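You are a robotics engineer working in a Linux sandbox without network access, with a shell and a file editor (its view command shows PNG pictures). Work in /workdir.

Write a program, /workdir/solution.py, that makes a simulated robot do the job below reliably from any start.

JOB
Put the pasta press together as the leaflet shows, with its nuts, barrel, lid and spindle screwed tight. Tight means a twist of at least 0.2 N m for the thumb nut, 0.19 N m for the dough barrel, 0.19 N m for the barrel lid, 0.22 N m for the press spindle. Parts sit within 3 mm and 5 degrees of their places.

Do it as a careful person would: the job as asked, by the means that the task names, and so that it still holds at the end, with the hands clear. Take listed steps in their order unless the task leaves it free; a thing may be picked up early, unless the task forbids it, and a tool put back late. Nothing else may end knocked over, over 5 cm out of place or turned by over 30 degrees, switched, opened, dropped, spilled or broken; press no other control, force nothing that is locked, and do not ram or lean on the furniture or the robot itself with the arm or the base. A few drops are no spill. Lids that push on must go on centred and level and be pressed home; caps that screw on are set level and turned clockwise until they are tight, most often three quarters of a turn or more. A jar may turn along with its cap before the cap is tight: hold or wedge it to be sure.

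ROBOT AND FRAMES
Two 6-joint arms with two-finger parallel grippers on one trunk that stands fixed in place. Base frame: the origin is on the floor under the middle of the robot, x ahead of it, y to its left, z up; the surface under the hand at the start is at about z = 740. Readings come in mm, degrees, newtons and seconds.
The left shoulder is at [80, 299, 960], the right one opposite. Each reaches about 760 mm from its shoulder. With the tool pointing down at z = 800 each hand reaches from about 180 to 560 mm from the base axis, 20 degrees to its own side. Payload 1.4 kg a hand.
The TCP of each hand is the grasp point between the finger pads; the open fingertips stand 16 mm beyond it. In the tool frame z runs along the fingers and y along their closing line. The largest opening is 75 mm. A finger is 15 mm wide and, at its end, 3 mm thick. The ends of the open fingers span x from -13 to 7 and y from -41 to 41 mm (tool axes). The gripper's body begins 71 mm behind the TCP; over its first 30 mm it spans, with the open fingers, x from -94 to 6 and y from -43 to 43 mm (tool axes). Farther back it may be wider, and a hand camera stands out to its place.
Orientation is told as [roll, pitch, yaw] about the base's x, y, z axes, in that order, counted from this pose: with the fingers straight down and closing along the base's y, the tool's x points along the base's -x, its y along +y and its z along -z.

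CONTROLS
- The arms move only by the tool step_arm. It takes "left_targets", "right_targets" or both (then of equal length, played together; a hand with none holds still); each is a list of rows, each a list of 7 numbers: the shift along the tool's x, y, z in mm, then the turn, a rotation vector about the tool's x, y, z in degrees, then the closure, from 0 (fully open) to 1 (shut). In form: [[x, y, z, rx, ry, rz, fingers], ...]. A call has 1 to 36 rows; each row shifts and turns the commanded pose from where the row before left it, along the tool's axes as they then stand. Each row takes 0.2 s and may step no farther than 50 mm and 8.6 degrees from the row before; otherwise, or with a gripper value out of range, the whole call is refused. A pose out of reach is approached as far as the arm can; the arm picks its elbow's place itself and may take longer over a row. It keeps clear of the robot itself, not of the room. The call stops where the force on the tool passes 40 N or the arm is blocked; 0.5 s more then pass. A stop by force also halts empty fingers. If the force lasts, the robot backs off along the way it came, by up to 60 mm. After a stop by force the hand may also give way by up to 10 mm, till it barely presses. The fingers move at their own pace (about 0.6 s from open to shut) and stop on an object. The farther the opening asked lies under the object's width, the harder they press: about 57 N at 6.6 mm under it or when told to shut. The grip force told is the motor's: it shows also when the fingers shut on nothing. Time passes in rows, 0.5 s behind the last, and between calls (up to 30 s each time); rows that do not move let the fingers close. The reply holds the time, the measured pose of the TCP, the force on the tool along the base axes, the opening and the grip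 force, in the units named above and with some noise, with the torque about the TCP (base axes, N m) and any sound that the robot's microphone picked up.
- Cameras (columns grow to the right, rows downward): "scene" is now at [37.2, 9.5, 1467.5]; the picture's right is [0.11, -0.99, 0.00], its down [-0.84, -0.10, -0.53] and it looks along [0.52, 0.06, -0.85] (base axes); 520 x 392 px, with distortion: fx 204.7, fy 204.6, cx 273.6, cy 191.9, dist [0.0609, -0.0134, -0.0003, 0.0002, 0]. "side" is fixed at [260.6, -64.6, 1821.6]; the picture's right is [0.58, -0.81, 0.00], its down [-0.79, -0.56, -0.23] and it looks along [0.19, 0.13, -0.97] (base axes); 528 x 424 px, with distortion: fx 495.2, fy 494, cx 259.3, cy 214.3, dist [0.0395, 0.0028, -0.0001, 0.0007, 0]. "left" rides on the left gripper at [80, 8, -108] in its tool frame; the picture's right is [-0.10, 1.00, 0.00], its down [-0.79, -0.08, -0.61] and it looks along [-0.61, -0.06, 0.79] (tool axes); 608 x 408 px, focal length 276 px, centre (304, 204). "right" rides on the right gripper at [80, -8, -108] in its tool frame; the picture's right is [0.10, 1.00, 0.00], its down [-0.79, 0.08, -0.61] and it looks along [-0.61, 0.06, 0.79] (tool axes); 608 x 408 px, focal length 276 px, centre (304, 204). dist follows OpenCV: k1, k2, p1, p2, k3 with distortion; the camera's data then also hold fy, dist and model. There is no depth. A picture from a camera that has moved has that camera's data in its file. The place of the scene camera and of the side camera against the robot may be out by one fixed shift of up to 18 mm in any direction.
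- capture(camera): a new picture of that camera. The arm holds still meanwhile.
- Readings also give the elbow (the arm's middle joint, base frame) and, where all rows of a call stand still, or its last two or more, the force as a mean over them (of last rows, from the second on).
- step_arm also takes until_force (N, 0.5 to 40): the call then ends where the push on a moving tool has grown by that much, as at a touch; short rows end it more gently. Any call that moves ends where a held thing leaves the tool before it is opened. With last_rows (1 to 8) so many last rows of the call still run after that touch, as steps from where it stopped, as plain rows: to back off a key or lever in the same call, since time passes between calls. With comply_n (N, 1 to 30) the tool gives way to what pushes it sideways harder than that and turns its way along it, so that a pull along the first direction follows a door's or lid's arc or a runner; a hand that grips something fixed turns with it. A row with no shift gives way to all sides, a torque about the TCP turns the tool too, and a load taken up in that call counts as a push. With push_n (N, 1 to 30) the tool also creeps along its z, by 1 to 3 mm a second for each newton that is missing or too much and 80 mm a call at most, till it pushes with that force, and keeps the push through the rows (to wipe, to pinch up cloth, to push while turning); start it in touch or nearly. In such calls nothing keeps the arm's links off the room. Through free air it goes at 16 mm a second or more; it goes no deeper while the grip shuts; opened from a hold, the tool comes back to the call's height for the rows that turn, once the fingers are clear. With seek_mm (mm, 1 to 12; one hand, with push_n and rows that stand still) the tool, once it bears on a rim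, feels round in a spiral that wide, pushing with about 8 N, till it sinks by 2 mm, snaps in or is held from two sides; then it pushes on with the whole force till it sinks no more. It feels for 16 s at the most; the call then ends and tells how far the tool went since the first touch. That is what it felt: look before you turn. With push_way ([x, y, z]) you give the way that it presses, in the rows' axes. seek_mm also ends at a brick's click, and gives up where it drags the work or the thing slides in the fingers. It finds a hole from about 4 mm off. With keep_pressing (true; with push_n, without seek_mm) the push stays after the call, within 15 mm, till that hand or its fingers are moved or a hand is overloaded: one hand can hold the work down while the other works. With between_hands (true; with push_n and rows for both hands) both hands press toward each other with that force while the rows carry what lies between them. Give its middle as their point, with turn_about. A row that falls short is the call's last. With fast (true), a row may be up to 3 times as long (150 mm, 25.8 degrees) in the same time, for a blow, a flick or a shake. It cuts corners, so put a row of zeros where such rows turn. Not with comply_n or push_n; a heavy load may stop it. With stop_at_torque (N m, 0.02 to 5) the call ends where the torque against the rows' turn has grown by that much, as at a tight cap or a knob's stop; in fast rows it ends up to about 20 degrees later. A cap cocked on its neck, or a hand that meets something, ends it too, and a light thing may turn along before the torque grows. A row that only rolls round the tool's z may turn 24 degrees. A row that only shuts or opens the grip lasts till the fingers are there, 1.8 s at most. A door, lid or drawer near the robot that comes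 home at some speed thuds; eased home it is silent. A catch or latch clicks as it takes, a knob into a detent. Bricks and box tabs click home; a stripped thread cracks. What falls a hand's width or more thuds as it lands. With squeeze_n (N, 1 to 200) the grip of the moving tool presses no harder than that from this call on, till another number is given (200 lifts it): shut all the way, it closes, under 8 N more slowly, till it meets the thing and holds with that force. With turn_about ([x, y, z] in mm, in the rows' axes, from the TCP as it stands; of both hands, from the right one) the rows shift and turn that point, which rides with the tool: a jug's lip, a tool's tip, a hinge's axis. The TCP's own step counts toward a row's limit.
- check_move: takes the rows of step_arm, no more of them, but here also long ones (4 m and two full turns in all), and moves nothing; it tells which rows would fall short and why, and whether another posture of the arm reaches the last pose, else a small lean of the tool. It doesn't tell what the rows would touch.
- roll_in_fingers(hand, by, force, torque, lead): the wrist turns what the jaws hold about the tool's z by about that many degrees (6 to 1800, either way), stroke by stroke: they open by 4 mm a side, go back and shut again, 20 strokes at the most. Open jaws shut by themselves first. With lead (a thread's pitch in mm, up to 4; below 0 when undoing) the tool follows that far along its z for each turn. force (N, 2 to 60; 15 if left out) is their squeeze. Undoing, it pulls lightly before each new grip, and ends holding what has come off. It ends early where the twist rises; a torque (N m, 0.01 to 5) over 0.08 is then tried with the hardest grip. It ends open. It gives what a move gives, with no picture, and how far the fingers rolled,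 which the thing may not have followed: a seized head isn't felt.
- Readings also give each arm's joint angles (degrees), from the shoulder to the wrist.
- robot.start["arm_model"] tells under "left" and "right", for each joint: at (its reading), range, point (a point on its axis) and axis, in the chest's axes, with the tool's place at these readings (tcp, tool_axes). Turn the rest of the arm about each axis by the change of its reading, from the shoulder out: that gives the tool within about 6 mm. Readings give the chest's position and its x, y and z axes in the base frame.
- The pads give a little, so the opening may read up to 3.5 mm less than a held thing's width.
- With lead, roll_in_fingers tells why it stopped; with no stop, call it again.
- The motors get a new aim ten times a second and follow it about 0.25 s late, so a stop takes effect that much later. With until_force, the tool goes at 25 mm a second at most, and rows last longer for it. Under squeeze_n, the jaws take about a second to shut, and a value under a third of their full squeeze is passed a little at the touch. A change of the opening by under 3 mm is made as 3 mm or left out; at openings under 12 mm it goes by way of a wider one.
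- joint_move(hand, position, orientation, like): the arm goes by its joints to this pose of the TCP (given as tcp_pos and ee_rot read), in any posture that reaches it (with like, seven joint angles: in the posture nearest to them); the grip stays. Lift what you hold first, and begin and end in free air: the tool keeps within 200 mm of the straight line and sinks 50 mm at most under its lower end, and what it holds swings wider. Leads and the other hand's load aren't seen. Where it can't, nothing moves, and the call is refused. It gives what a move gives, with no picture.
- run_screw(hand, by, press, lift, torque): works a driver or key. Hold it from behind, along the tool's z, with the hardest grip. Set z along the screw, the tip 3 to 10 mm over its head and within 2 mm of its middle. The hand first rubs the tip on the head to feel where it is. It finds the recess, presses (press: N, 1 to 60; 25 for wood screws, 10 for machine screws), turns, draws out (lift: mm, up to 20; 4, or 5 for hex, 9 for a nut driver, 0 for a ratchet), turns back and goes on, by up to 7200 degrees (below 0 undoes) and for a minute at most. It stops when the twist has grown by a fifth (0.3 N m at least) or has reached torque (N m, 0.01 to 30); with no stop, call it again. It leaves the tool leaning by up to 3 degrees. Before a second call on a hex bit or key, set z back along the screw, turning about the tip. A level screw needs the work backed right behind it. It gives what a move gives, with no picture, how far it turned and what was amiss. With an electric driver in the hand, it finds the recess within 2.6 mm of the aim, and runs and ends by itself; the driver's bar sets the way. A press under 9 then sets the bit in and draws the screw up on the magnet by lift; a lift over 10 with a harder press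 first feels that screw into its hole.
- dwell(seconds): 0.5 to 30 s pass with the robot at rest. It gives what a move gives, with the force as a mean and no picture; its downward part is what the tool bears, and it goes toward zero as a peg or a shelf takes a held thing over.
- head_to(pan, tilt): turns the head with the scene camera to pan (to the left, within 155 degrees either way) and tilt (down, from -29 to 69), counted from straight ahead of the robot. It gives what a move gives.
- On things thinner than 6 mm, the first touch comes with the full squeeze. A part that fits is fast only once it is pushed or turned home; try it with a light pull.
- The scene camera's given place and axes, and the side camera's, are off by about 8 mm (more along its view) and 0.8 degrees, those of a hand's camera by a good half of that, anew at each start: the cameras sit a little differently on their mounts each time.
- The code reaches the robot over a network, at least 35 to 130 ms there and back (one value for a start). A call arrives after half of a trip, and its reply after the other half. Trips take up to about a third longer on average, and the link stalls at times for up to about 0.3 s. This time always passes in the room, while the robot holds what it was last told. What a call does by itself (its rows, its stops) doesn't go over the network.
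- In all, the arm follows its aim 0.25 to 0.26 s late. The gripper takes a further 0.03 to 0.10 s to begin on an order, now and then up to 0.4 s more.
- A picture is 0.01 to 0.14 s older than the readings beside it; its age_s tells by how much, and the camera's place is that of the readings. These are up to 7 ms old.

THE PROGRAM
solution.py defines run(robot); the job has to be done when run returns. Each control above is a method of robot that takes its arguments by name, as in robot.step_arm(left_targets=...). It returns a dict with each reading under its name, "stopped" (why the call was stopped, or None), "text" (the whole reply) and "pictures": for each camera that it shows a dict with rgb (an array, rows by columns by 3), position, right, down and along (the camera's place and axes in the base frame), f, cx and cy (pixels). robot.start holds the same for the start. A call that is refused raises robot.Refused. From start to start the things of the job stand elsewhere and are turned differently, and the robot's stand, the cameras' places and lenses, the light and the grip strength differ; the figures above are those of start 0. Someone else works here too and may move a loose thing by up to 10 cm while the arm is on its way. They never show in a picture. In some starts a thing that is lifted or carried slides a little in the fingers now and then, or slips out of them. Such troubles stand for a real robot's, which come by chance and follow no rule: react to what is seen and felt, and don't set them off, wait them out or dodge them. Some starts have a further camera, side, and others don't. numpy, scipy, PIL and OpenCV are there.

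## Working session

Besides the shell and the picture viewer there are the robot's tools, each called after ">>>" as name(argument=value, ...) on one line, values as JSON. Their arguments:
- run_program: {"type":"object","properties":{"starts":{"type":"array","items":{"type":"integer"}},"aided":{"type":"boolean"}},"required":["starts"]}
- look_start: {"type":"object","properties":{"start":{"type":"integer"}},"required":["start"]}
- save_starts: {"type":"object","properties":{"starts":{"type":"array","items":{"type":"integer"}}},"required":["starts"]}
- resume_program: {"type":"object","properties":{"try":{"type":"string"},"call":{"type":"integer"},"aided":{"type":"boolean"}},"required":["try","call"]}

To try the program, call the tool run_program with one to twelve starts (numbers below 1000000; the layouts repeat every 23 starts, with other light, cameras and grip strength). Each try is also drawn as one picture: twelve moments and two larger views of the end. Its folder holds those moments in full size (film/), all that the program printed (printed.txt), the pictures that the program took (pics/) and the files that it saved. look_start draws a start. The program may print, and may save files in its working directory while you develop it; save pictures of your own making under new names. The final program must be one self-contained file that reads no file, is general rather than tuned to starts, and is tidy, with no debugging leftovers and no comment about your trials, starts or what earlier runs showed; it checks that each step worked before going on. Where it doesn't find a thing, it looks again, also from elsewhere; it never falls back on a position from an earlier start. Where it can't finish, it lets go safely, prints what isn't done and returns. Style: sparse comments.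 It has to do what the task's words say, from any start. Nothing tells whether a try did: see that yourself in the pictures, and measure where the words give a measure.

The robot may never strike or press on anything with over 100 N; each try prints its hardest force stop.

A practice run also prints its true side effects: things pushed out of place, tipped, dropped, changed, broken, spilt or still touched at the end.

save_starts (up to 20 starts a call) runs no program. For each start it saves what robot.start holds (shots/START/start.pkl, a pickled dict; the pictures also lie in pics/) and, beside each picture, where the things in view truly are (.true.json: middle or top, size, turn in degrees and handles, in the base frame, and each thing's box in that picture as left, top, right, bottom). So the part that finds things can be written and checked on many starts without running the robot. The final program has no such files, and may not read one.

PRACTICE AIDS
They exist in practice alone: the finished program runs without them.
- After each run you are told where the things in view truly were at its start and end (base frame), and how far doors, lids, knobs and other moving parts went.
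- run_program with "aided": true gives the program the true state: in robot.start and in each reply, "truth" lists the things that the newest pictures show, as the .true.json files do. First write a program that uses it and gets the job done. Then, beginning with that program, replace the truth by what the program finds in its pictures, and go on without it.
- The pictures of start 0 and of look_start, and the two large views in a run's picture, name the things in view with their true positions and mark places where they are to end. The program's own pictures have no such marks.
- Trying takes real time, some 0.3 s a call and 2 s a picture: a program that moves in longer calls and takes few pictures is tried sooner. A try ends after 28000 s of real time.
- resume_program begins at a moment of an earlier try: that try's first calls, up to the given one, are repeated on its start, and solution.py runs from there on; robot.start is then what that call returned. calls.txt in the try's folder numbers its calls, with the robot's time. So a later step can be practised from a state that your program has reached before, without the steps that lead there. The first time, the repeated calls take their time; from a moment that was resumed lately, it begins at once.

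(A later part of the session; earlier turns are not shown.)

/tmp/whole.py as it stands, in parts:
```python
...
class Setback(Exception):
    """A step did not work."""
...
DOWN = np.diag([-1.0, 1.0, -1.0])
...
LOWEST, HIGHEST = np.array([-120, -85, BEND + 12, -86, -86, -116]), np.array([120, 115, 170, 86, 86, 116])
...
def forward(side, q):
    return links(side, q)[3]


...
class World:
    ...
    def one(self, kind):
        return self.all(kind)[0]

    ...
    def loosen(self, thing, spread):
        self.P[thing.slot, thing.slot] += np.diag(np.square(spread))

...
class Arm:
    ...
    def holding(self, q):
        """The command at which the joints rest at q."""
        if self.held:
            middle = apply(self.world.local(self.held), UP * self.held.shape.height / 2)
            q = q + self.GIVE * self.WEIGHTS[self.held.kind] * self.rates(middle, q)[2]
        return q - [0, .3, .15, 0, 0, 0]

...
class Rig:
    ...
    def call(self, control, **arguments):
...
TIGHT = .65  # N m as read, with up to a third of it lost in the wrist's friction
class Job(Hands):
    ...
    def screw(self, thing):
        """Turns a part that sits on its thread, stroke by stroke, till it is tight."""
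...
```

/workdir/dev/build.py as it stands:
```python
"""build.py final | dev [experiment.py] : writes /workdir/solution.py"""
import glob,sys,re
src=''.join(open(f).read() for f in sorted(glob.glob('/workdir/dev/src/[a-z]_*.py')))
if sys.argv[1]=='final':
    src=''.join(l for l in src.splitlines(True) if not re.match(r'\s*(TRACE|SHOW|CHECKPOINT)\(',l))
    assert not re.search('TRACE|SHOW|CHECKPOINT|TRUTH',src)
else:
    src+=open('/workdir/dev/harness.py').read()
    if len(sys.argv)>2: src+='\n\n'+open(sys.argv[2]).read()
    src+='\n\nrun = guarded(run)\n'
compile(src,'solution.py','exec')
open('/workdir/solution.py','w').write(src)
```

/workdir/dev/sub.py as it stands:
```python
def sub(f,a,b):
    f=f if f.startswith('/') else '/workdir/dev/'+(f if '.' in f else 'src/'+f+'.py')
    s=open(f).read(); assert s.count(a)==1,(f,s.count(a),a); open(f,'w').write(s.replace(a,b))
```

```bash
cd /workdir/dev; cp -r src src_bak4; cat > e.py <<'EOF'
from sub import sub
sub('e_arm', '''BODY = [(-9840, 0, 0, 10000, 0, 861), (-60, 0, 0, 130, 0, 1500)]  # the robot's own stand and neck''',
'''# The robot's own stand, neck and shoulders.
BODY = [(-9831, 0, 0, 10000, 0, 861), (-60, 0, 0, 130, 0, 1500), (60, 300, 0, 65, 0, 1000), (60, -300, 0, 65, 0, 1000)]''')
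sub('e_arm', '''        A new opening is set first, with the arm at rest."""
        rows = []
        for i, aim in enumerate(aims if opening is None else [self.holding(self.q)] * 2 + list(aims)):
            if i == 1 and opening is not None:
                self.opening = opening
''', '''        A new opening is set first, with the arm at rest. A pure roll gives a stop on torque its axis."""
        rows, lead = [], [self.aim + np.eye(6)[5]] * ("stop_at_torque" in options)
        for i, aim in enumerate(lead + [self.holding(self.q)] * 2 * (opening is not None) + list(aims)):
            if i == len(lead) + 1 and opening is not None:
                self.opening = opening
''')
sub('e_arm', '''        self.aim = np.clip(self.q, LOWEST, HIGHEST)
        T = forward(self.side, self.aim)
        angles = Rotation.from_matrix(T[:3, :3] @ DOWN).as_euler("xyz", degrees=True)
        self.rig.call("joint_move", hand=self.name, position=T[:3, 3].tolist(), orientation=angles.tolist())
''', '''        for _ in range(5):
            self.aim = np.clip(self.q, LOWEST, HIGHEST)
            T = forward(self.side, self.aim)
            angles = Rotation.from_matrix(T[:3, :3] @ DOWN).as_euler("xyz", degrees=True)
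            try:
                self.rig.call("joint_move", hand=self.name, position=T[:3, 3].tolist(), orientation=angles.tolist())
                return
            except Setback:  # too near the robot itself
                away = [*map(float, T[:3, :3].T @ [9, 0, 18]), 0, 0, 0, 1 - self.opening / 75]
                self.rig.call("step_arm", **{self.name + "_targets": [away]})
        raise Setback(f"the {self.name} arm is stuck")
''')
sub('f_plans', 'np.mgrid[200:620:15, -620:540:15]', 'np.mgrid[230:620:15, -620:540:15]')
sub('h_job', '''            if not stopped:
                break
            if self.tighten''', '''            if not stopped:
                return arm.moment[2] > TIGHT
            if self.tighten''')
sub('h_job', '''            self.screw(thing)
        world.loosen''', '''            self.screw(thing)
            world.loosen(world.one("base"), [.7, .7, 0, 0, 0, 2])
        world.loosen''')
EOF
python e.py; sed -n 60,200p fake.py; python build.py dev; for L in 0 13 22 4 9 17; do echo "== $L"; timeout 200 python fake.py $L 2>&1 | tail -4 | cut -c1-200; done
```

```text
SITE=[]; _ps=plan_site
def plan_site(*a): SITE.append(_ps(*a)); return SITE[-1]
G.update(plan_site=plan_site,calibrate=calibrate,free_table=free_table,locate=locate,candidates=candidates,best_pose=best_pose,unexplained=lambda *a:[])
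r=Robot(); M['run'](r); print('sim time',round(r.t))
== 0
The pasta press is put together.
sim time 773
== 13
The pasta press is put together.
sim time 826
== 22
The pasta press is put together.
sim time 847
== 4
The pasta press is put together.
sim time 906
== 9
The pasta press is put together.
sim time 988
== 17
The pasta press is put together.
sim time 849
```

```bash
cd /workdir/dev; f(){ for L in $@; do echo "== $L $(OMP_NUM_THREADS=1 OPENBLAS_NUM_THREADS=1 timeout 200 python fake.py $L 2>&1 | tail -4 | cut -c1-100 | tr '\n' '|') aside $(grep -c ASIDE /tmp/fake_start$((92+L))/out.txt) maxcost $(grep INSERT /tmp/fake_start$((92+L))/out.txt | awk '{print $6}' | sort -g | tail -1)"; done; }; f 1 2 3 5 6 7 8 10 11 > /tmp/f1 & f 12 14 15 16 18 19 20 21 > /tmp/f2; wait; cat /tmp/f1 /tmp/f2
```

```text
== 1 The pasta press is put together.|sim time 863| aside 3 maxcost 4.07
== 2 The pasta press is put together.|sim time 897| aside 5 maxcost 2.42
== 3 Setback: the plate does not go in|The pasta press is put together.|sim time 1265| aside 5 maxcost 2.75
== 5 The pasta press is put together.|sim time 766| aside 1 maxcost 4.32
== 6 The pasta press is put together.|sim time 822| aside 4 maxcost 3.84
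== 7 The pasta press is put together.|sim time 838| aside 4 maxcost 2.72
== 8 The pasta press is put together.|sim time 820| aside 3 maxcost 4.99
== 10 The pasta press is put together.|sim time 993| aside 2 maxcost 3.85
== 11 The pasta press is put together.|sim time 918| aside 7 maxcost 3.07
== 12 The pasta press is put together.|sim time 785| aside 2 maxcost 2.42
== 14 Setback: the plate does not go in|The pasta press is put together.|sim time 1155| aside 3 maxcost 2.72
== 15 The pasta press is put together.|sim time 922| aside 6 maxcost 5.58
== 16 The pasta press is put together.|sim time 813| aside 4 maxcost 4.41
== 18 The pasta press is put together.|sim time 745| aside 2 maxcost 4.4
== 19 The pasta press is put together.|sim time 822| aside 2 maxcost 2.46
== 20 The pasta press is put together.|sim time 873| aside 4 maxcost 3.84
== 21 The pasta press is put together.|sim time 976| aside 5 maxcost 2.42
```

>>> run_program(starts=[116,117,118,119,120,121,122,123,124,125,126,127], aided=true)

```text
start 116: the program ran to its end; ended at 1249 s after 667 calls; force stops 0; side effects: none; picture: runs/039_start116/film.png
truly, at the start (base frame, mm): pasta press base middle [428.0, -169.0, 787.0], turned 2.0 degrees; pasta dish middle [258.0, -55.0, 753.0], turned -100.0 degrees; three-armed plate middle [618.0, -318.0, 749.0], turned -108.0 degrees; wooden leg middle [484.0, -345.0, 770.0], turned 168.0 degrees; wooden leg middle [419.0, -489.0, 770.0], turned -131.0 degrees; wooden leg middle [628.0, -467.0, 770.0], turned 142.0 degrees; pasta die middle [504.0, 79.0, 749.0], turned 63.0 degrees; dough piston middle [410.0, 151.0, 761.0], turned -11.0 degrees; dough barrel middle [610.0, -57.0, 778.0], turned -4.0 degrees; barrel lid middle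 [644.0, 109.0, 751.0], turned -143.0 degrees; press spindle middle [631.0, -543.0, 767.0], turned 50.0 degrees; thumb nut middle [324.0, -301.0, 747.0], turned 99.0 degrees; thumb nut middle [432.0, -360.0, 747.0], turned 115.0 degrees; thumb nut middle [452.0, -411.0, 747.0], turned 102.0 degrees; spindle holder middle [525.0, -465.0, 755.0], turned -90.0 degrees; small reamer cone middle [565.0, -645.0, 760.0], turned -90.0 degrees
truly, at the end (base frame, mm): pasta press base middle [281.0, -42.0, 787.0], turned 37.0 degrees; pasta dish middle [281.0, -42.0, 767.0], turned -87.0 degrees; three-armed plate middle [298.0, -41.0, 823.0], turned -83.0 degrees; wooden leg middle [255.0, -103.0, 784.0], turned -140.0 degrees; wooden leg middle [347.0, -34.0, 784.0], turned -63.0 degrees; wooden leg middle [241.0, 10.0, 784.0], turned -118.0 degrees; pasta die middle [281.0, -42.0, 831.0], turned 32.0 degrees; dough piston middle [281.0, -43.0, 861.0], turned -45.0 degrees; dough barrel middle [281.0, -42.0, 861.0], turned 79.0 degrees; barrel lid middle [281.0, -42.0, 900.0], turned -126.0 degrees; press spindle middle [281.0, -42.0, 912.0], turned 76.0 degrees; thumb nut middle [242.0, 11.0, 829.0], turned -164.0 degrees; thumb nut middle [347.0, -34.0, 829.0], turned -175.0 degrees; thumb nut middle [256.0, -103.0, 829.0], turned -153.0 degrees; spindle holder middle [525.0, -465.0, 755.0], turned -90.0 degrees; small reamer cone middle [565.0, -645.0, 760.0], turned -90.0 degrees
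The pasta press is put together.

start 117: the program ran to its end; ended at 1493 s after 831 calls; force stops 0; side effects: none; picture: runs/039_start117/film.png
truly, at the start (base frame, mm): pasta press base middle [528.0, -167.0, 787.0], turned 11.0 degrees; pasta dish middle [308.0, 30.0, 753.0], turned 72.0 degrees; three-armed plate middle [294.0, -202.0, 749.0], turned 95.0 degrees; wooden leg middle [548.0, -369.0, 770.0], turned -125.0 degrees; wooden leg middle [471.0, -338.0, 770.0], turned 147.0 degrees; wooden leg middle [350.0, -333.0, 770.0], turned -47.0 degrees; pasta die middle [386.0, 243.0, 749.0], turned -108.0 degrees; dough piston middle [419.0, 159.0, 761.0], turned 94.0 degrees; dough barrel middle [645.0, 119.0, 778.0], turned -67.0 degrees; barrel lid middle [323.0, 151.0, 751.0], turned 152.0 degrees; press spindle middle [613.0, -572.0, 767.0], turned 149.0 degrees; thumb nut middle [618.0, -321.0, 747.0], turned 115.0 degrees; thumb nut middle [484.0, -408.0, 747.0], turned -177.0 degrees; thumb nut middle [681.0, -299.0, 747.0], turned 46.0 degrees; spindle holder middle [525.0, -465.0, 755.0], turned -90.0 degrees
truly, at the end (base frame, mm): pasta press base middle [282.0, -40.0, 787.0], turned -88.0 degrees; pasta dish middle [281.0, -40.0, 767.0], turned 70.0 degrees; three-armed plate middle [274.0, -54.0, 823.0], turned 152.0 degrees; wooden leg middle [247.0, 16.0, 784.0], turned -60.0 degrees; wooden leg middle [250.0, -98.0, 784.0], turned -168.0 degrees; wooden leg middle [348.0, -37.0, 784.0], turned -9.0 degrees; pasta die middle [282.0, -39.0, 831.0], turned -154.0 degrees; dough piston middle [281.0, -40.0, 861.0], turned 58.0 degrees; dough barrel middle [282.0, -40.0, 861.0], turned -28.0 degrees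; barrel lid middle [282.0, -40.0, 900.0], turned -141.0 degrees; press spindle middle [282.0, -40.0, 912.0], turned -136.0 degrees; thumb nut middle [348.0, -38.0, 829.0], turned -134.0 degrees; thumb nut middle [247.0, 16.0, 829.0], turned -37.0 degrees; thumb nut middle [251.0, -98.0, 829.0], turned 123.0 degrees; spindle holder middle [525.0, -465.0, 755.0], turned -90.0 degrees; small reamer cone middle [565.0, -645.0, 760.0], turned -90.0 degrees
Setback: not found: spindle
Setback: the nut is not where it was
The pasta press is put together.

start 118: the program ran to its end; ended at 1380 s after 767 calls; force stops 0; side effects: none; picture: runs/039_start118/film.png
truly, at the start (base frame, mm): pasta press base middle [638.0, -174.0, 787.0], turned 175.0 degrees; pasta dish middle [377.0, -145.0, 753.0], turned 109.0 degrees; three-armed plate middle [693.0, -384.0, 749.0], turned -97.0 degrees; wooden leg middle [486.0, -146.0, 770.0], turned 9.0 degrees; wooden leg middle [524.0, -600.0, 770.0], turned 126.0 degrees; wooden leg middle [512.0, -291.0, 770.0], turned 137.0 degrees; pasta die middle [511.0, 127.0, 749.0], turned -72.0 degrees; dough piston middle [534.0, -14.0, 761.0], turned -88.0 degrees; dough barrel middle [445.0, 38.0, 778.0], turned -27.0 degrees; barrel lid middle [598.0, 85.0, 751.0], turned 168.0 degrees; press spindle middle [341.0, -405.0, 767.0], turned 49.0 degrees; thumb nut middle [529.0, -351.0, 747.0], turned -166.0 degrees; thumb nut middle [477.0, -203.0, 747.0], turned 161.0 degrees; thumb nut middle [502.0, -479.0, 747.0], turned 25.0 degrees; spindle holder middle [575.0, -515.0, 755.0], turned -90.0 degrees
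truly, at the end (base frame, mm): pasta press base middle [303.0, -38.0, 787.0], turned -141.0 degrees; pasta dish middle [302.0, -37.0, 767.0], turned 144.0 degrees; three-armed plate middle [309.0, -22.0, 823.0], turned -21.0 degrees; wooden leg middle [327.0, 23.0, 784.0], turned 40.0 degrees; wooden leg middle [344.0, -89.0, 784.0], turned -127.0 degrees; wooden leg middle [238.0, -49.0, 784.0], turned -169.0 degrees; pasta die middle [303.0, -37.0, 831.0], turned -97.0 degrees; dough piston middle [303.0, -38.0, 861.0], turned -71.0 degrees; dough barrel middle [303.0, -37.0, 861.0], turned 49.0 degrees; barrel lid middle [303.0, -37.0, 900.0], turned -108.0 degrees; press spindle middle [303.0, -37.0, 912.0], turned 59.0 degrees; thumb nut middle [238.0, -48.0, 829.0], turned -109.0 degrees; thumb nut middle [345.0, -89.0, 829.0], turned 171.0 degrees; thumb nut middle [327.0, 24.0, 829.0], turned 85.0 degrees; spindle holder middle [575.0, -515.0, 755.0], turned -90.0 degrees
Setback: the die is not where it was
The pasta press is put together.

start 119: the program ran to its end; ended at 1392 s after 772 calls; force stops 0; side effects: none; picture: runs/039_start119/film.png
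truly, at the start (base frame, mm): pasta press base middle [503.0, 20.0, 787.0], turned -101.0 degrees; pasta dish middle [485.0, 428.0, 753.0], turned -136.0 degrees; three-armed plate middle [630.0, -168.0, 749.0], turned -86.0 degrees; wooden leg middle [610.0, -356.0, 770.0], turned -138.0 degrees; wooden leg middle [367.0, 28.0, 770.0], turned -6.0 degrees; wooden leg middle [310.0, -7.0, 770.0], turned -24.0 degrees; pasta die middle [271.0, 56.0, 749.0], turned 101.0 degrees; dough piston middle [409.0, 219.0, 761.0], turned -26.0 degrees; dough barrel middle [676.0, -6.0, 778.0], turned 144.0 degrees; barrel lid middle [592.0, 250.0, 751.0], turned 92.0 degrees; press spindle middle [457.0, -156.0, 767.0], turned 115.0 degrees; thumb nut middle [528.0, -156.0, 747.0], turned -43.0 degrees; thumb nut middle [515.0, -404.0, 747.0], turned 16.0 degrees; thumb nut middle [242.0, -180.0, 747.0], turned 38.0 degrees; spindle holder middle [525.0, -315.0, 755.0], turned -90.0 degrees
truly, at the end (base frame, mm): pasta press base middle [303.0, 22.0, 787.0], turned -128.0 degrees; pasta dish middle [303.0, 23.0, 767.0], turned 144.0 degrees; three-armed plate middle [306.0, 39.0, 823.0], turned -8.0 degrees; wooden leg middle [242.0, -3.0, 784.0], turned -49.0 degrees; wooden leg middle [355.0, -19.0, 784.0], turned -9.0 degrees; wooden leg middle [312.0, 87.0, 784.0], turned -15.0 degrees; pasta die middle [303.0, 22.0, 831.0], turned 82.0 degrees; dough piston middle [304.0, 23.0, 861.0], turned -63.0 degrees; dough barrel middle [304.0, 22.0, 861.0], turned -145.0 degrees; barrel lid middle [304.0, 22.0, 900.0], turned 119.0 degrees; press spindle middle [304.0, 22.0, 912.0], turned -140.0 degrees; thumb nut middle [242.0, -3.0, 829.0], turned 18.0 degrees;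 thumb nut middle [355.0, -18.0, 829.0], turned 119.0 degrees; thumb nut middle [312.0, 88.0, 829.0], turned 52.0 degrees; fine juice sieve middle [500.0, -635.0, 753.0], turned -90.0 degrees; small reamer cone middle [565.0, -495.0, 760.0], turned -90.0 degrees
The pasta press is put together.

start 120: the program ran to its end; ended at 1256 s after 681 calls; force stops 0; side effects: none; picture: runs/039_start120/film.png
truly, at the start (base frame, mm): pasta press base middle [520.0, -19.0, 787.0], turned -89.0 degrees; pasta dish middle [522.0, 347.0, 753.0], turned 10.0 degrees; three-armed plate middle [645.0, -216.0, 749.0], turned -86.0 degrees; wooden leg middle [345.0, -135.0, 770.0], turned -58.0 degrees; wooden leg middle [495.0, -211.0, 770.0], turned -118.0 degrees; wooden leg middle [537.0, -143.0, 770.0], turned -24.0 degrees; pasta die middle [408.0, 126.0, 749.0], turned 35.0 degrees; dough piston middle [658.0, 56.0, 761.0], turned 170.0 degrees; dough barrel middle [528.0, 225.0, 778.0], turned -5.0 degrees; barrel lid middle [661.0, 302.0, 751.0], turned 166.0 degrees; press spindle middle [387.0, -368.0, 767.0], turned 114.0 degrees; thumb nut middle [421.0, -464.0, 747.0], turned -34.0 degrees; thumb nut middle [380.0, -206.0, 747.0], turned -32.0 degrees; thumb nut middle [439.0, -169.0, 747.0], turned 22.0 degrees; spindle holder middle [525.0, -365.0, 755.0], turned -90.0 degrees
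truly, at the end (base frame, mm): pasta press base middle [298.0, -18.0, 787.0], turned -130.0 degrees; pasta dish middle [297.0, -17.0, 767.0], turned -63.0 degrees; three-armed plate middle [300.0, -2.0, 823.0], turned -10.0 degrees; wooden leg middle [309.0, 47.0, 784.0], turned -29.0 degrees; wooden leg middle [348.0, -61.0, 784.0], turned -91.0 degrees; wooden leg middle [235.0, -41.0, 784.0], turned 2.0 degrees; pasta die middle [297.0, -19.0, 831.0], turned 7.0 degrees; dough piston middle [298.0, -19.0, 861.0], turned 138.0 degrees; dough barrel middle [297.0, -19.0, 861.0], turned 80.0 degrees; barrel lid middle [297.0, -19.0, 900.0], turned 165.0 degrees; press spindle middle [297.0, -19.0, 912.0], turned -137.0 degrees; thumb nut middle [348.0, -61.0, 829.0], turned 75.0 degrees; thumb nut middle [236.0, -41.0, 829.0], turned 55.0 degrees; thumb nut middle [309.0, 47.0, 829.0], turned 98.0 degrees; spindle holder middle [525.0, -365.0, 755.0], turned -90.0 degrees; fine juice sieve middle [500.0, -685.0, 753.0], turned -90.0 degrees
Setback: the leg is not where it was
The pasta press is put together.

start 121: the program ran to its end; ended at 1583 s after 872 calls; force stops 0; side effects: none; picture: runs/039_start121/film.png
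truly, at the start (base frame, mm): pasta press base middle [578.0, -135.0, 787.0], turned -4.0 degrees; pasta dish middle [445.0, 87.0, 753.0], turned 116.0 degrees; three-armed plate middle [644.0, -339.0, 749.0], turned -95.0 degrees; wooden leg middle [541.0, -326.0, 770.0], turned 66.0 degrees; wooden leg middle [449.0, -58.0, 770.0], turned -70.0 degrees; wooden leg middle [437.0, -472.0, 770.0], turned -74.0 degrees; pasta die middle [499.0, 226.0, 749.0], turned 27.0 degrees; dough piston middle [669.0, 122.0, 761.0], turned -135.0 degrees; dough barrel middle [604.0, 15.0, 778.0], turned -60.0 degrees; barrel lid middle [663.0, 216.0, 751.0], turned 177.0 degrees; press spindle middle [484.0, -359.0, 767.0], turned 88.0 degrees; thumb nut middle [316.0, -170.0, 747.0], turned 54.0 degrees; thumb nut middle [396.0, -132.0, 747.0], turned -75.0 degrees; thumb nut middle [403.0, -321.0, 747.0], turned -147.0 degrees; spindle holder middle [525.0, -465.0, 755.0], turned -90.0 degrees
truly, at the end (base frame, mm): pasta press base middle [274.0, -39.0, 787.0], turned -1.0 degrees; pasta dish middle [274.0, -40.0, 767.0], turned 124.0 degrees; three-armed plate middle [275.0, -23.0, 823.0], turned -1.0 degrees; wooden leg middle [276.0, 27.0, 784.0], turned 125.0 degrees; wooden leg middle [216.0, -71.0, 784.0], turned -51.0 degrees; wooden leg middle [330.0, -74.0, 784.0], turned -12.0 degrees; pasta die middle [274.0, -39.0, 831.0], turned 31.0 degrees; dough piston middle [275.0, -40.0, 861.0], turned -175.0 degrees; dough barrel middle [275.0, -39.0, 861.0], turned 7.0 degrees; barrel lid middle [275.0, -39.0, 900.0], turned -174.0 degrees; press spindle middle [275.0, -39.0, 912.0], turned -144.0 degrees; thumb nut middle [216.0, -71.0, 829.0], turned 140.0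 degrees; thumb nut middle [331.0, -73.0, 829.0], turned -18.0 degrees; thumb nut middle [276.0, 27.0, 829.0], turned -43.0 degrees; spindle holder middle [525.0, -465.0, 755.0], turned -90.0 degrees; small reamer cone middle [565.0, -645.0, 760.0], turned -90.0 degrees
Setback: the dish slipped out
Setback: the left arm was stopped: stopped in row 11 (left hand): the held thing left the tool; the commanded pose is now the measured one
Setback: the right arm was stopped: stopped in row 5 (right hand): the held thing left the tool; the commanded pose is now the measured one
Setback: the left arm was stopped: stopped in row 7 (left hand): the held thing left the tool; the commanded pose is now the measured one
The pasta press is put together.

start 122: the program ran to its end; ended at 1295 s after 720 calls; force stops 0; side effects: none; picture: runs/039_start122/film.png
truly, at the start (base frame, mm): pasta press base middle [520.0, 70.0, 787.0], turned -90.0 degrees; pasta dish middle [353.0, 65.0, 753.0], turned -85.0 degrees; three-armed plate middle [552.0, -142.0, 749.0], turned -87.0 degrees; wooden leg middle [647.0, -34.0, 770.0], turned 94.0 degrees; wooden leg middle [470.0, -342.0, 770.0], turned -16.0 degrees; wooden leg middle [698.0, -205.0, 770.0], turned 152.0 degrees; pasta die middle [350.0, 269.0, 749.0], turned -176.0 degrees; dough piston middle [444.0, 203.0, 761.0], turned 62.0 degrees; dough barrel middle [633.0, 249.0, 778.0], turned 140.0 degrees; barrel lid middle [566.0, 353.0, 751.0], turned -148.0 degrees; press spindle middle [271.0, -105.0, 767.0], turned 128.0 degrees; thumb nut middle [380.0, -108.0, 747.0], turned 176.0 degrees; thumb nut middle [292.0, -280.0, 747.0], turned -134.0 degrees; thumb nut middle [678.0, -276.0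, 747.0], turned -42.0 degrees; fine juice sieve middle [500.0, -585.0, 753.0], turned -90.0 degrees; small reamer cone middle [565.0, -445.0, 760.0], turned -90.0 degrees
truly, at the end (base frame, mm): pasta press base middle [299.0, 27.0, 787.0], turned -48.0 degrees; pasta dish middle [299.0, 28.0, 767.0], turned -111.0 degrees; three-armed plate middle [311.0, 38.0, 823.0], turned -48.0 degrees; wooden leg middle [347.0, 71.0, 784.0], turned 122.0 degrees; wooden leg middle [312.0, -38.0, 784.0], turned 36.0 degrees; wooden leg middle [236.0, 47.0, 784.0], turned -129.0 degrees; pasta die middle [299.0, 27.0, 831.0], turned 139.0 degrees; dough piston middle [298.0, 26.0, 861.0], turned 27.0 degrees; dough barrel middle [299.0, 27.0, 861.0], turned 165.0 degrees; barrel lid middle [299.0, 27.0, 900.0], turned 130.0 degrees; press spindle middle [299.0, 27.0, 912.0], turned 143.0 degrees; thumb nut middle [236.0, 47.0, 829.0], turned -113.0 degrees; thumb nut middle [313.0, -37.0, 829.0], turned -49.0 degrees; thumb nut middle [348.0, 72.0, 829.0], turned 51.0 degrees; fine juice sieve middle [500.0, -585.0, 753.0], turned -90.0 degrees; small reamer cone middle [565.0, -445.0, 760.0], turned -90.0 degrees
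The pasta press is put together.

start 123: the program ran to its end; ended at 1338 s after 741 calls; force stops 0; side effects: none; picture: runs/039_start123/film.png
truly, at the start (base frame, mm): pasta press base middle [524.0, 17.0, 787.0], turned -97.0 degrees; pasta dish middle [563.0, 195.0, 753.0], turned -77.0 degrees; three-armed plate middle [669.0, -167.0, 749.0], turned -91.0 degrees; wooden leg middle [532.0, -178.0, 770.0], turned -55.0 degrees; wooden leg middle [353.0, -47.0, 770.0], turned -172.0 degrees; wooden leg middle [305.0, -102.0, 770.0], turned 97.0 degrees; pasta die middle [709.0, 197.0, 749.0], turned 11.0 degrees; dough piston middle [411.0, 196.0, 761.0], turned -15.0 degrees; dough barrel middle [697.0, 91.0, 778.0], turned 22.0 degrees; barrel lid middle [569.0, 321.0, 751.0], turned -44.0 degrees; press spindle middle [793.0, -281.0, 767.0], turned -89.0 degrees; thumb nut middle [534.0, -115.0, 747.0], turned 156.0 degrees; thumb nut middle [492.0, -284.0, 747.0], turned -57.0 degrees; thumb nut middle [387.0, -322.0, 747.0], turned -81.0 degrees; spindle holder middle [575.0, -315.0, 755.0], turned -90.0 degrees
truly, at the end (base frame, mm): pasta press base middle [311.0, 25.0, 787.0], turned -117.0 degrees; pasta dish middle [311.0, 26.0, 767.0], turned -126.0 degrees; three-armed plate middle [311.0, 42.0, 823.0], turned 3.0 degrees; wooden leg middle [370.0, -5.0, 784.0], turned -27.0 degrees; wooden leg middle [257.0, -11.0, 784.0], turned -158.0 degrees; wooden leg middle [307.0, 91.0, 784.0], turned 115.0 degrees; pasta die middle [312.0, 25.0, 831.0], turned -28.0 degrees; dough piston middle [311.0, 26.0, 861.0], turned -46.0 degrees; dough barrel middle [312.0, 26.0, 861.0], turned 54.0 degrees; barrel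 lid middle [312.0, 26.0, 900.0], turned -121.0 degrees; press spindle middle [312.0, 26.0, 912.0], turned 48.0 degrees; thumb nut middle [308.0, 91.0, 829.0], turned -43.0 degrees; thumb nut middle [370.0, -5.0, 829.0], turned 15.0 degrees; thumb nut middle [256.0, -11.0, 829.0], turned 22.0 degrees; fine juice sieve middle [550.0, -635.0, 753.0], turned -90.0 degrees
Setback: the nut is not where it was
The pasta press is put together.

start 124: the program ran to its end; ended at 1380 s after 760 calls; force stops 0; side effects: none; picture: runs/039_start124/film.png
truly, at the start (base frame, mm): pasta press base middle [559.0, 28.0, 787.0], turned -86.0 degrees; pasta dish middle [455.0, 199.0, 753.0], turned 104.0 degrees; three-armed plate middle [652.0, -152.0, 749.0], turned -90.0 degrees; wooden leg middle [489.0, -172.0, 770.0], turned 34.0 degrees; wooden leg middle [628.0, -260.0, 770.0], turned 122.0 degrees; wooden leg middle [340.0, 50.0, 770.0], turned -91.0 degrees; pasta die middle [272.0, 91.0, 749.0], turned -42.0 degrees; dough piston middle [579.0, 219.0, 761.0], turned -116.0 degrees; dough barrel middle [707.0, 366.0, 778.0], turned 105.0 degrees; barrel lid middle [441.0, 332.0, 751.0], turned -53.0 degrees; press spindle middle [462.0, -273.0, 767.0], turned 120.0 degrees; thumb nut middle [444.0, -384.0, 747.0], turned -100.0 degrees; thumb nut middle [411.0, 46.0, 747.0], turned 131.0 degrees; thumb nut middle [490.0, -95.0, 747.0], turned 152.0 degrees; spindle holder middle [525.0, -315.0, 755.0], turned -90.0 degrees; small reamer cone middle [565.0, -495.0, 760.0], turned -90.0 degrees
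truly, at the end (base frame, mm): pasta press base middle [312.0, 23.0, 787.0], turned -75.0 degrees; pasta dish middle [311.0, 24.0, 767.0], turned 72.0 degrees; three-armed plate middle [328.0, 27.0, 823.0], turned -76.0 degrees; wooden leg middle [376.0, 39.0, 784.0], turned 65.0 degrees; wooden leg middle [294.0, -41.0, 784.0], turned 178.0 degrees; wooden leg middle [265.0, 70.0, 784.0], turned -83.0 degrees; pasta die middle [311.0, 23.0, 831.0], turned -65.0 degrees; dough piston middle [312.0, 24.0, 861.0], turned -155.0 degrees; dough barrel middle [312.0, 23.0, 861.0], turned 110.0 degrees; barrel lid middle [312.0, 23.0, 900.0], turned -34.0 degrees; press spindle middle [312.0, 23.0, 912.0], turned -131.0 degrees; thumb nut middle [265.0, 70.0, 829.0], turned 16.0 degrees; thumb nut middle [294.0, -41.0, 829.0], turned 176.0 degrees; thumb nut middle [375.0, 39.0, 829.0], turned -70.0 degrees; fine juice sieve middle [500.0, -635.0, 753.0], turned -90.0 degrees; small reamer cone middle [565.0, -495.0, 760.0], turned -90.0 degrees
Setback: the right arm was stopped: stopped in row 9 (right hand): the held thing left the tool; the commanded pose is now the measured one
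Setback: the plate is not where it was
The pasta press is put together.

start 125: the program ran to its end; ended at 1433 s after 797 calls; force stops 0; side effects: none; picture: runs/039_start125/film.png
truly, at the start (base frame, mm): pasta press base middle [597.0, 63.0, 787.0], turned 95.0 degrees; pasta dish middle [311.0, 190.0, 753.0], turned -89.0 degrees; three-armed plate middle [647.0, -163.0, 749.0], turned -104.0 degrees; wooden leg middle [447.0, -228.0, 770.0], turned 176.0 degrees; wooden leg middle [715.0, 76.0, 770.0], turned -17.0 degrees; wooden leg middle [463.0, 89.0, 770.0], turned -61.0 degrees; pasta die middle [523.0, 190.0, 749.0], turned -179.0 degrees; dough piston middle [473.0, 268.0, 761.0], turned 129.0 degrees; dough barrel middle [530.0, 409.0, 778.0], turned -107.0 degrees; barrel lid middle [673.0, 294.0, 751.0], turned -128.0 degrees; press spindle middle [721.0, -325.0, 767.0], turned -56.0 degrees; thumb nut middle [546.0, -391.0, 747.0], turned -2.0 degrees; thumb nut middle [468.0, -69.0, 747.0], turned -14.0 degrees; thumb nut middle [524.0, -176.0, 747.0], turned 98.0 degrees; spindle holder middle [575.0, -315.0, 755.0], turned -90.0 degrees; fine juice sieve middle [550.0, -635.0, 753.0], turned -90.0 degrees
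truly, at the end (base frame, mm): pasta press base middle [298.0, 24.0, 787.0], turned 81.0 degrees; pasta dish middle [297.0, 23.0, 767.0], turned -60.0 degrees; three-armed plate middle [308.0, 37.0, 823.0], turned -39.0 degrees; wooden leg middle [321.0, -38.0, 784.0], turned -151.0 degrees; wooden leg middle [339.0, 75.0, 784.0], turned -50.0 degrees; wooden leg middle [232.0, 35.0, 784.0], turned -93.0 degrees; pasta die middle [297.0, 25.0, 831.0], turned 145.0 degrees; dough piston middle [298.0, 24.0, 861.0], turned 90.0 degrees; dough barrel middle [298.0, 24.0, 861.0], turned -4.0 degrees; barrel lid middle [298.0, 24.0, 900.0], turned -105.0 degrees; press spindle middle [298.0, 24.0, 912.0], turned 36.0 degrees; thumb nut middle [339.0, 75.0, 829.0], turned 176.0 degrees; thumb nut middle [321.0, -38.0, 829.0], turned 9.0 degrees; thumb nut middle [232.0, 34.0, 829.0], turned -102.0 degrees; fine juice sieve middle [550.0, -635.0, 753.0], turned -90.0 degrees
Setback: the piston is not where it was
The pasta press is put together.

start 126: the program ran to its end; ended at 1528 s after 879 calls; force stops 0; side effects: none; picture: runs/039_start126/film.png
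truly, at the start (base frame, mm): pasta press base middle [618.0, 3.0, 787.0], turned -177.0 degrees; pasta dish middle [418.0, 202.0, 753.0], turned 129.0 degrees; three-armed plate middle [530.0, -203.0, 749.0], turned -90.0 degrees; wooden leg middle [734.0, -332.0, 770.0], turned 74.0 degrees; wooden leg middle [420.0, -115.0, 770.0], turned -172.0 degrees; wooden leg middle [387.0, -312.0, 770.0], turned 81.0 degrees; pasta die middle [468.0, 65.0, 749.0], turned -164.0 degrees; dough piston middle [362.0, 19.0, 761.0], turned -109.0 degrees; dough barrel middle [666.0, 184.0, 778.0], turned 25.0 degrees; barrel lid middle [611.0, 339.0, 751.0], turned -161.0 degrees; press spindle middle [449.0, -384.0, 767.0], turned 32.0 degrees; thumb nut middle [299.0, -66.0, 747.0], turned -61.0 degrees; thumb nut middle [380.0, -54.0, 747.0], turned 57.0 degrees; thumb nut middle [489.0, -57.0, 747.0], turned -153.0 degrees; spindle holder middle [525.0, -365.0, 755.0], turned -90.0 degrees; small reamer cone middle [565.0, -545.0, 760.0], turned -90.0 degrees
truly, at the end (base frame, mm): pasta press base middle [303.0, 26.0, 787.0], turned -173.0 degrees; pasta dish middle [303.0, 27.0, 767.0], turned 66.0 degrees; three-armed plate middle [317.0, 36.0, 823.0], turned -53.0 degrees; wooden leg middle [243.0, 51.0, 784.0], turned 162.0 degrees; wooden leg middle [312.0, -39.0, 784.0], turned -180.0 degrees; wooden leg middle [356.0, 66.0, 784.0], turned 135.0 degrees; pasta die middle [304.0, 27.0, 831.0], turned 176.0 degrees; dough piston middle [303.0, 25.0, 861.0], turned -102.0 degrees; dough barrel middle [304.0, 26.0, 861.0], turned 56.0 degrees; barrel lid middle [304.0, 26.0, 900.0], turned -142.0 degrees; press spindle middle [304.0, 26.0, 912.0], turned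 64.0 degrees; thumb nut middle [356.0, 66.0, 829.0], turned -16.0 degrees; thumb nut middle [312.0, -39.0, 829.0], turned 111.0 degrees; thumb nut middle [242.0, 52.0, 829.0], turned -75.0 degrees; spindle holder middle [525.0, -365.0, 755.0], turned -90.0 degrees; fine juice sieve middle [500.0, -685.0, 753.0], turned -90.0 degrees
Setback: the dish is not where it was
The pasta press is put together.

start 127: the program ran to its end; ended at 1255 s after 667 calls; force stops 0; side effects: none; picture: runs/039_start127/film.png
truly, at the start (base frame, mm): pasta press base middle [407.0, 25.0, 787.0], turned 178.0 degrees; pasta dish middle [540.0, 246.0, 753.0], turned 117.0 degrees; three-armed plate middle [568.0, -215.0, 749.0], turned -159.0 degrees; wooden leg middle [442.0, -464.0, 770.0], turned -123.0 degrees; wooden leg middle [661.0, 90.0, 770.0], turned -102.0 degrees; wooden leg middle [637.0, -78.0, 770.0], turned -91.0 degrees; pasta die middle [476.0, 363.0, 749.0], turned -56.0 degrees; dough piston middle [581.0, 52.0, 761.0], turned 100.0 degrees; dough barrel middle [407.0, 208.0, 778.0], turned -10.0 degrees; barrel lid middle [674.0, 223.0, 751.0], turned 41.0 degrees; press spindle middle [415.0, -373.0, 767.0], turned -170.0 degrees; thumb nut middle [449.0, -223.0, 747.0], turned -92.0 degrees; thumb nut middle [441.0, -289.0, 747.0], turned -128.0 degrees; thumb nut middle [608.0, -354.0, 747.0], turned 142.0 degrees; spindle holder middle [525.0, -365.0, 755.0], turned -90.0 degrees; small reamer cone middle [565.0, -545.0, 760.0], turned -90.0 degrees
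truly, at the end (base frame, mm): pasta press base middle [283.0, 43.0, 787.0], turned -102.0 degrees; pasta dish middle [282.0, 43.0, 767.0], turned 73.0 degrees; three-armed plate middle [300.0, 40.0, 823.0], turned -102.0 degrees; wooden leg middle [239.0, -6.0, 784.0], turned -40.0 degrees; wooden leg middle [262.0, 105.0, 784.0], turned -161.0 degrees; wooden leg middle [348.0, 29.0, 784.0], turned -75.0 degrees; pasta die middle [283.0, 44.0, 831.0], turned -112.0 degrees; dough piston middle [284.0, 44.0, 861.0], turned 77.0 degrees; dough barrel middle [283.0, 43.0, 861.0], turned 27.0 degrees; barrel lid middle [283.0, 43.0, 900.0], turned 71.0 degrees; press spindle middle [283.0, 43.0, 912.0], turned -114.0 degrees; thumb nut middle [348.0, 30.0, 829.0], turned -12.0 degrees; thumb nut middle [262.0, 106.0, 829.0], turned -21.0 degrees; thumb nut middle [239.0, -6.0, 829.0], turned -122.0 degrees; spindle holder middle [525.0, -365.0, 755.0], turned -90.0 degrees; fine juice sieve middle [500.0, -685.0, 753.0], turned -90.0 degrees
The pasta press is put together.
```

```bash
cd /workdir; ls; ls dev | head -80; ls runs | tail -15; cat dev/build.py 2>/dev/null || cat build.py
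```

```text
dev
pics
runs
shots
solution.py
start0
boxpose.py
build.py
cal.py
cal1.py
cal2.py
crop.py
dry.py
e.py
e_big.py
exp
fake.py
fing.py
fing2.py
geo1.py
geo2.py
geo3.py
geo4.py
harness.py
hd.py
hist.py
index.py
k1.py
k2.py
kin0.py
lib.py
mont.py
pecks.py
refine.py
reg.py
sends.py
sends2.py
setbacks.py
sl.py
slips.py
solution_034.py
src
src_bak1
src_bak2
src_bak3
src_bak4
sub.py
t1.py
t10.py
t11.py
t12.py
t13.py
t14.py
t15.py
t16.py
t17.py
t18.py
t19.py
t2.py
t20.py
t21.py
t22.py
t23.py
t24.py
t25.py
t26.py
t27.py
t28.py
t29.py
t3.py
t30.py
t31.py
t32.py
t33.py
t34.py
t35.py
t36.py
t37.py
t38.py
t4.py
t5.py
t6.py
t7.py
t8.py
t9.py
vis0.py
037_start115
038_start104
038_start105
039_start116
039_start117
039_start118
039_start119
039_start120
039_start121
039_start122
039_start123
039_start124
039_start125
039_start126
039_start127
"""build.py final | dev [experiment.py] : writes /workdir/solution.py"""
import glob,sys,re
src=''.join(open(f).read() for f in sorted(glob.glob('/workdir/dev/src/[a-z]_*.py')))
if sys.argv[1]=='final':
    src=''.join(l for l in src.splitlines(True) if not re.match(r'\s*(TRACE|SHOW|CHECKPOINT)\(',l))
    assert not re.search('TRACE|SHOW|CHECKPOINT|TRUTH',src)
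else:
    src+=open('/workdir/dev/harness.py').read()
    if len(sys.argv)>2: src+='\n\n'+open(sys.argv[2]).read()
    src+='\n\nrun = guarded(run)\n'
compile(src,'solution.py','exec')
open('/workdir/solution.py','w').write(src)
```

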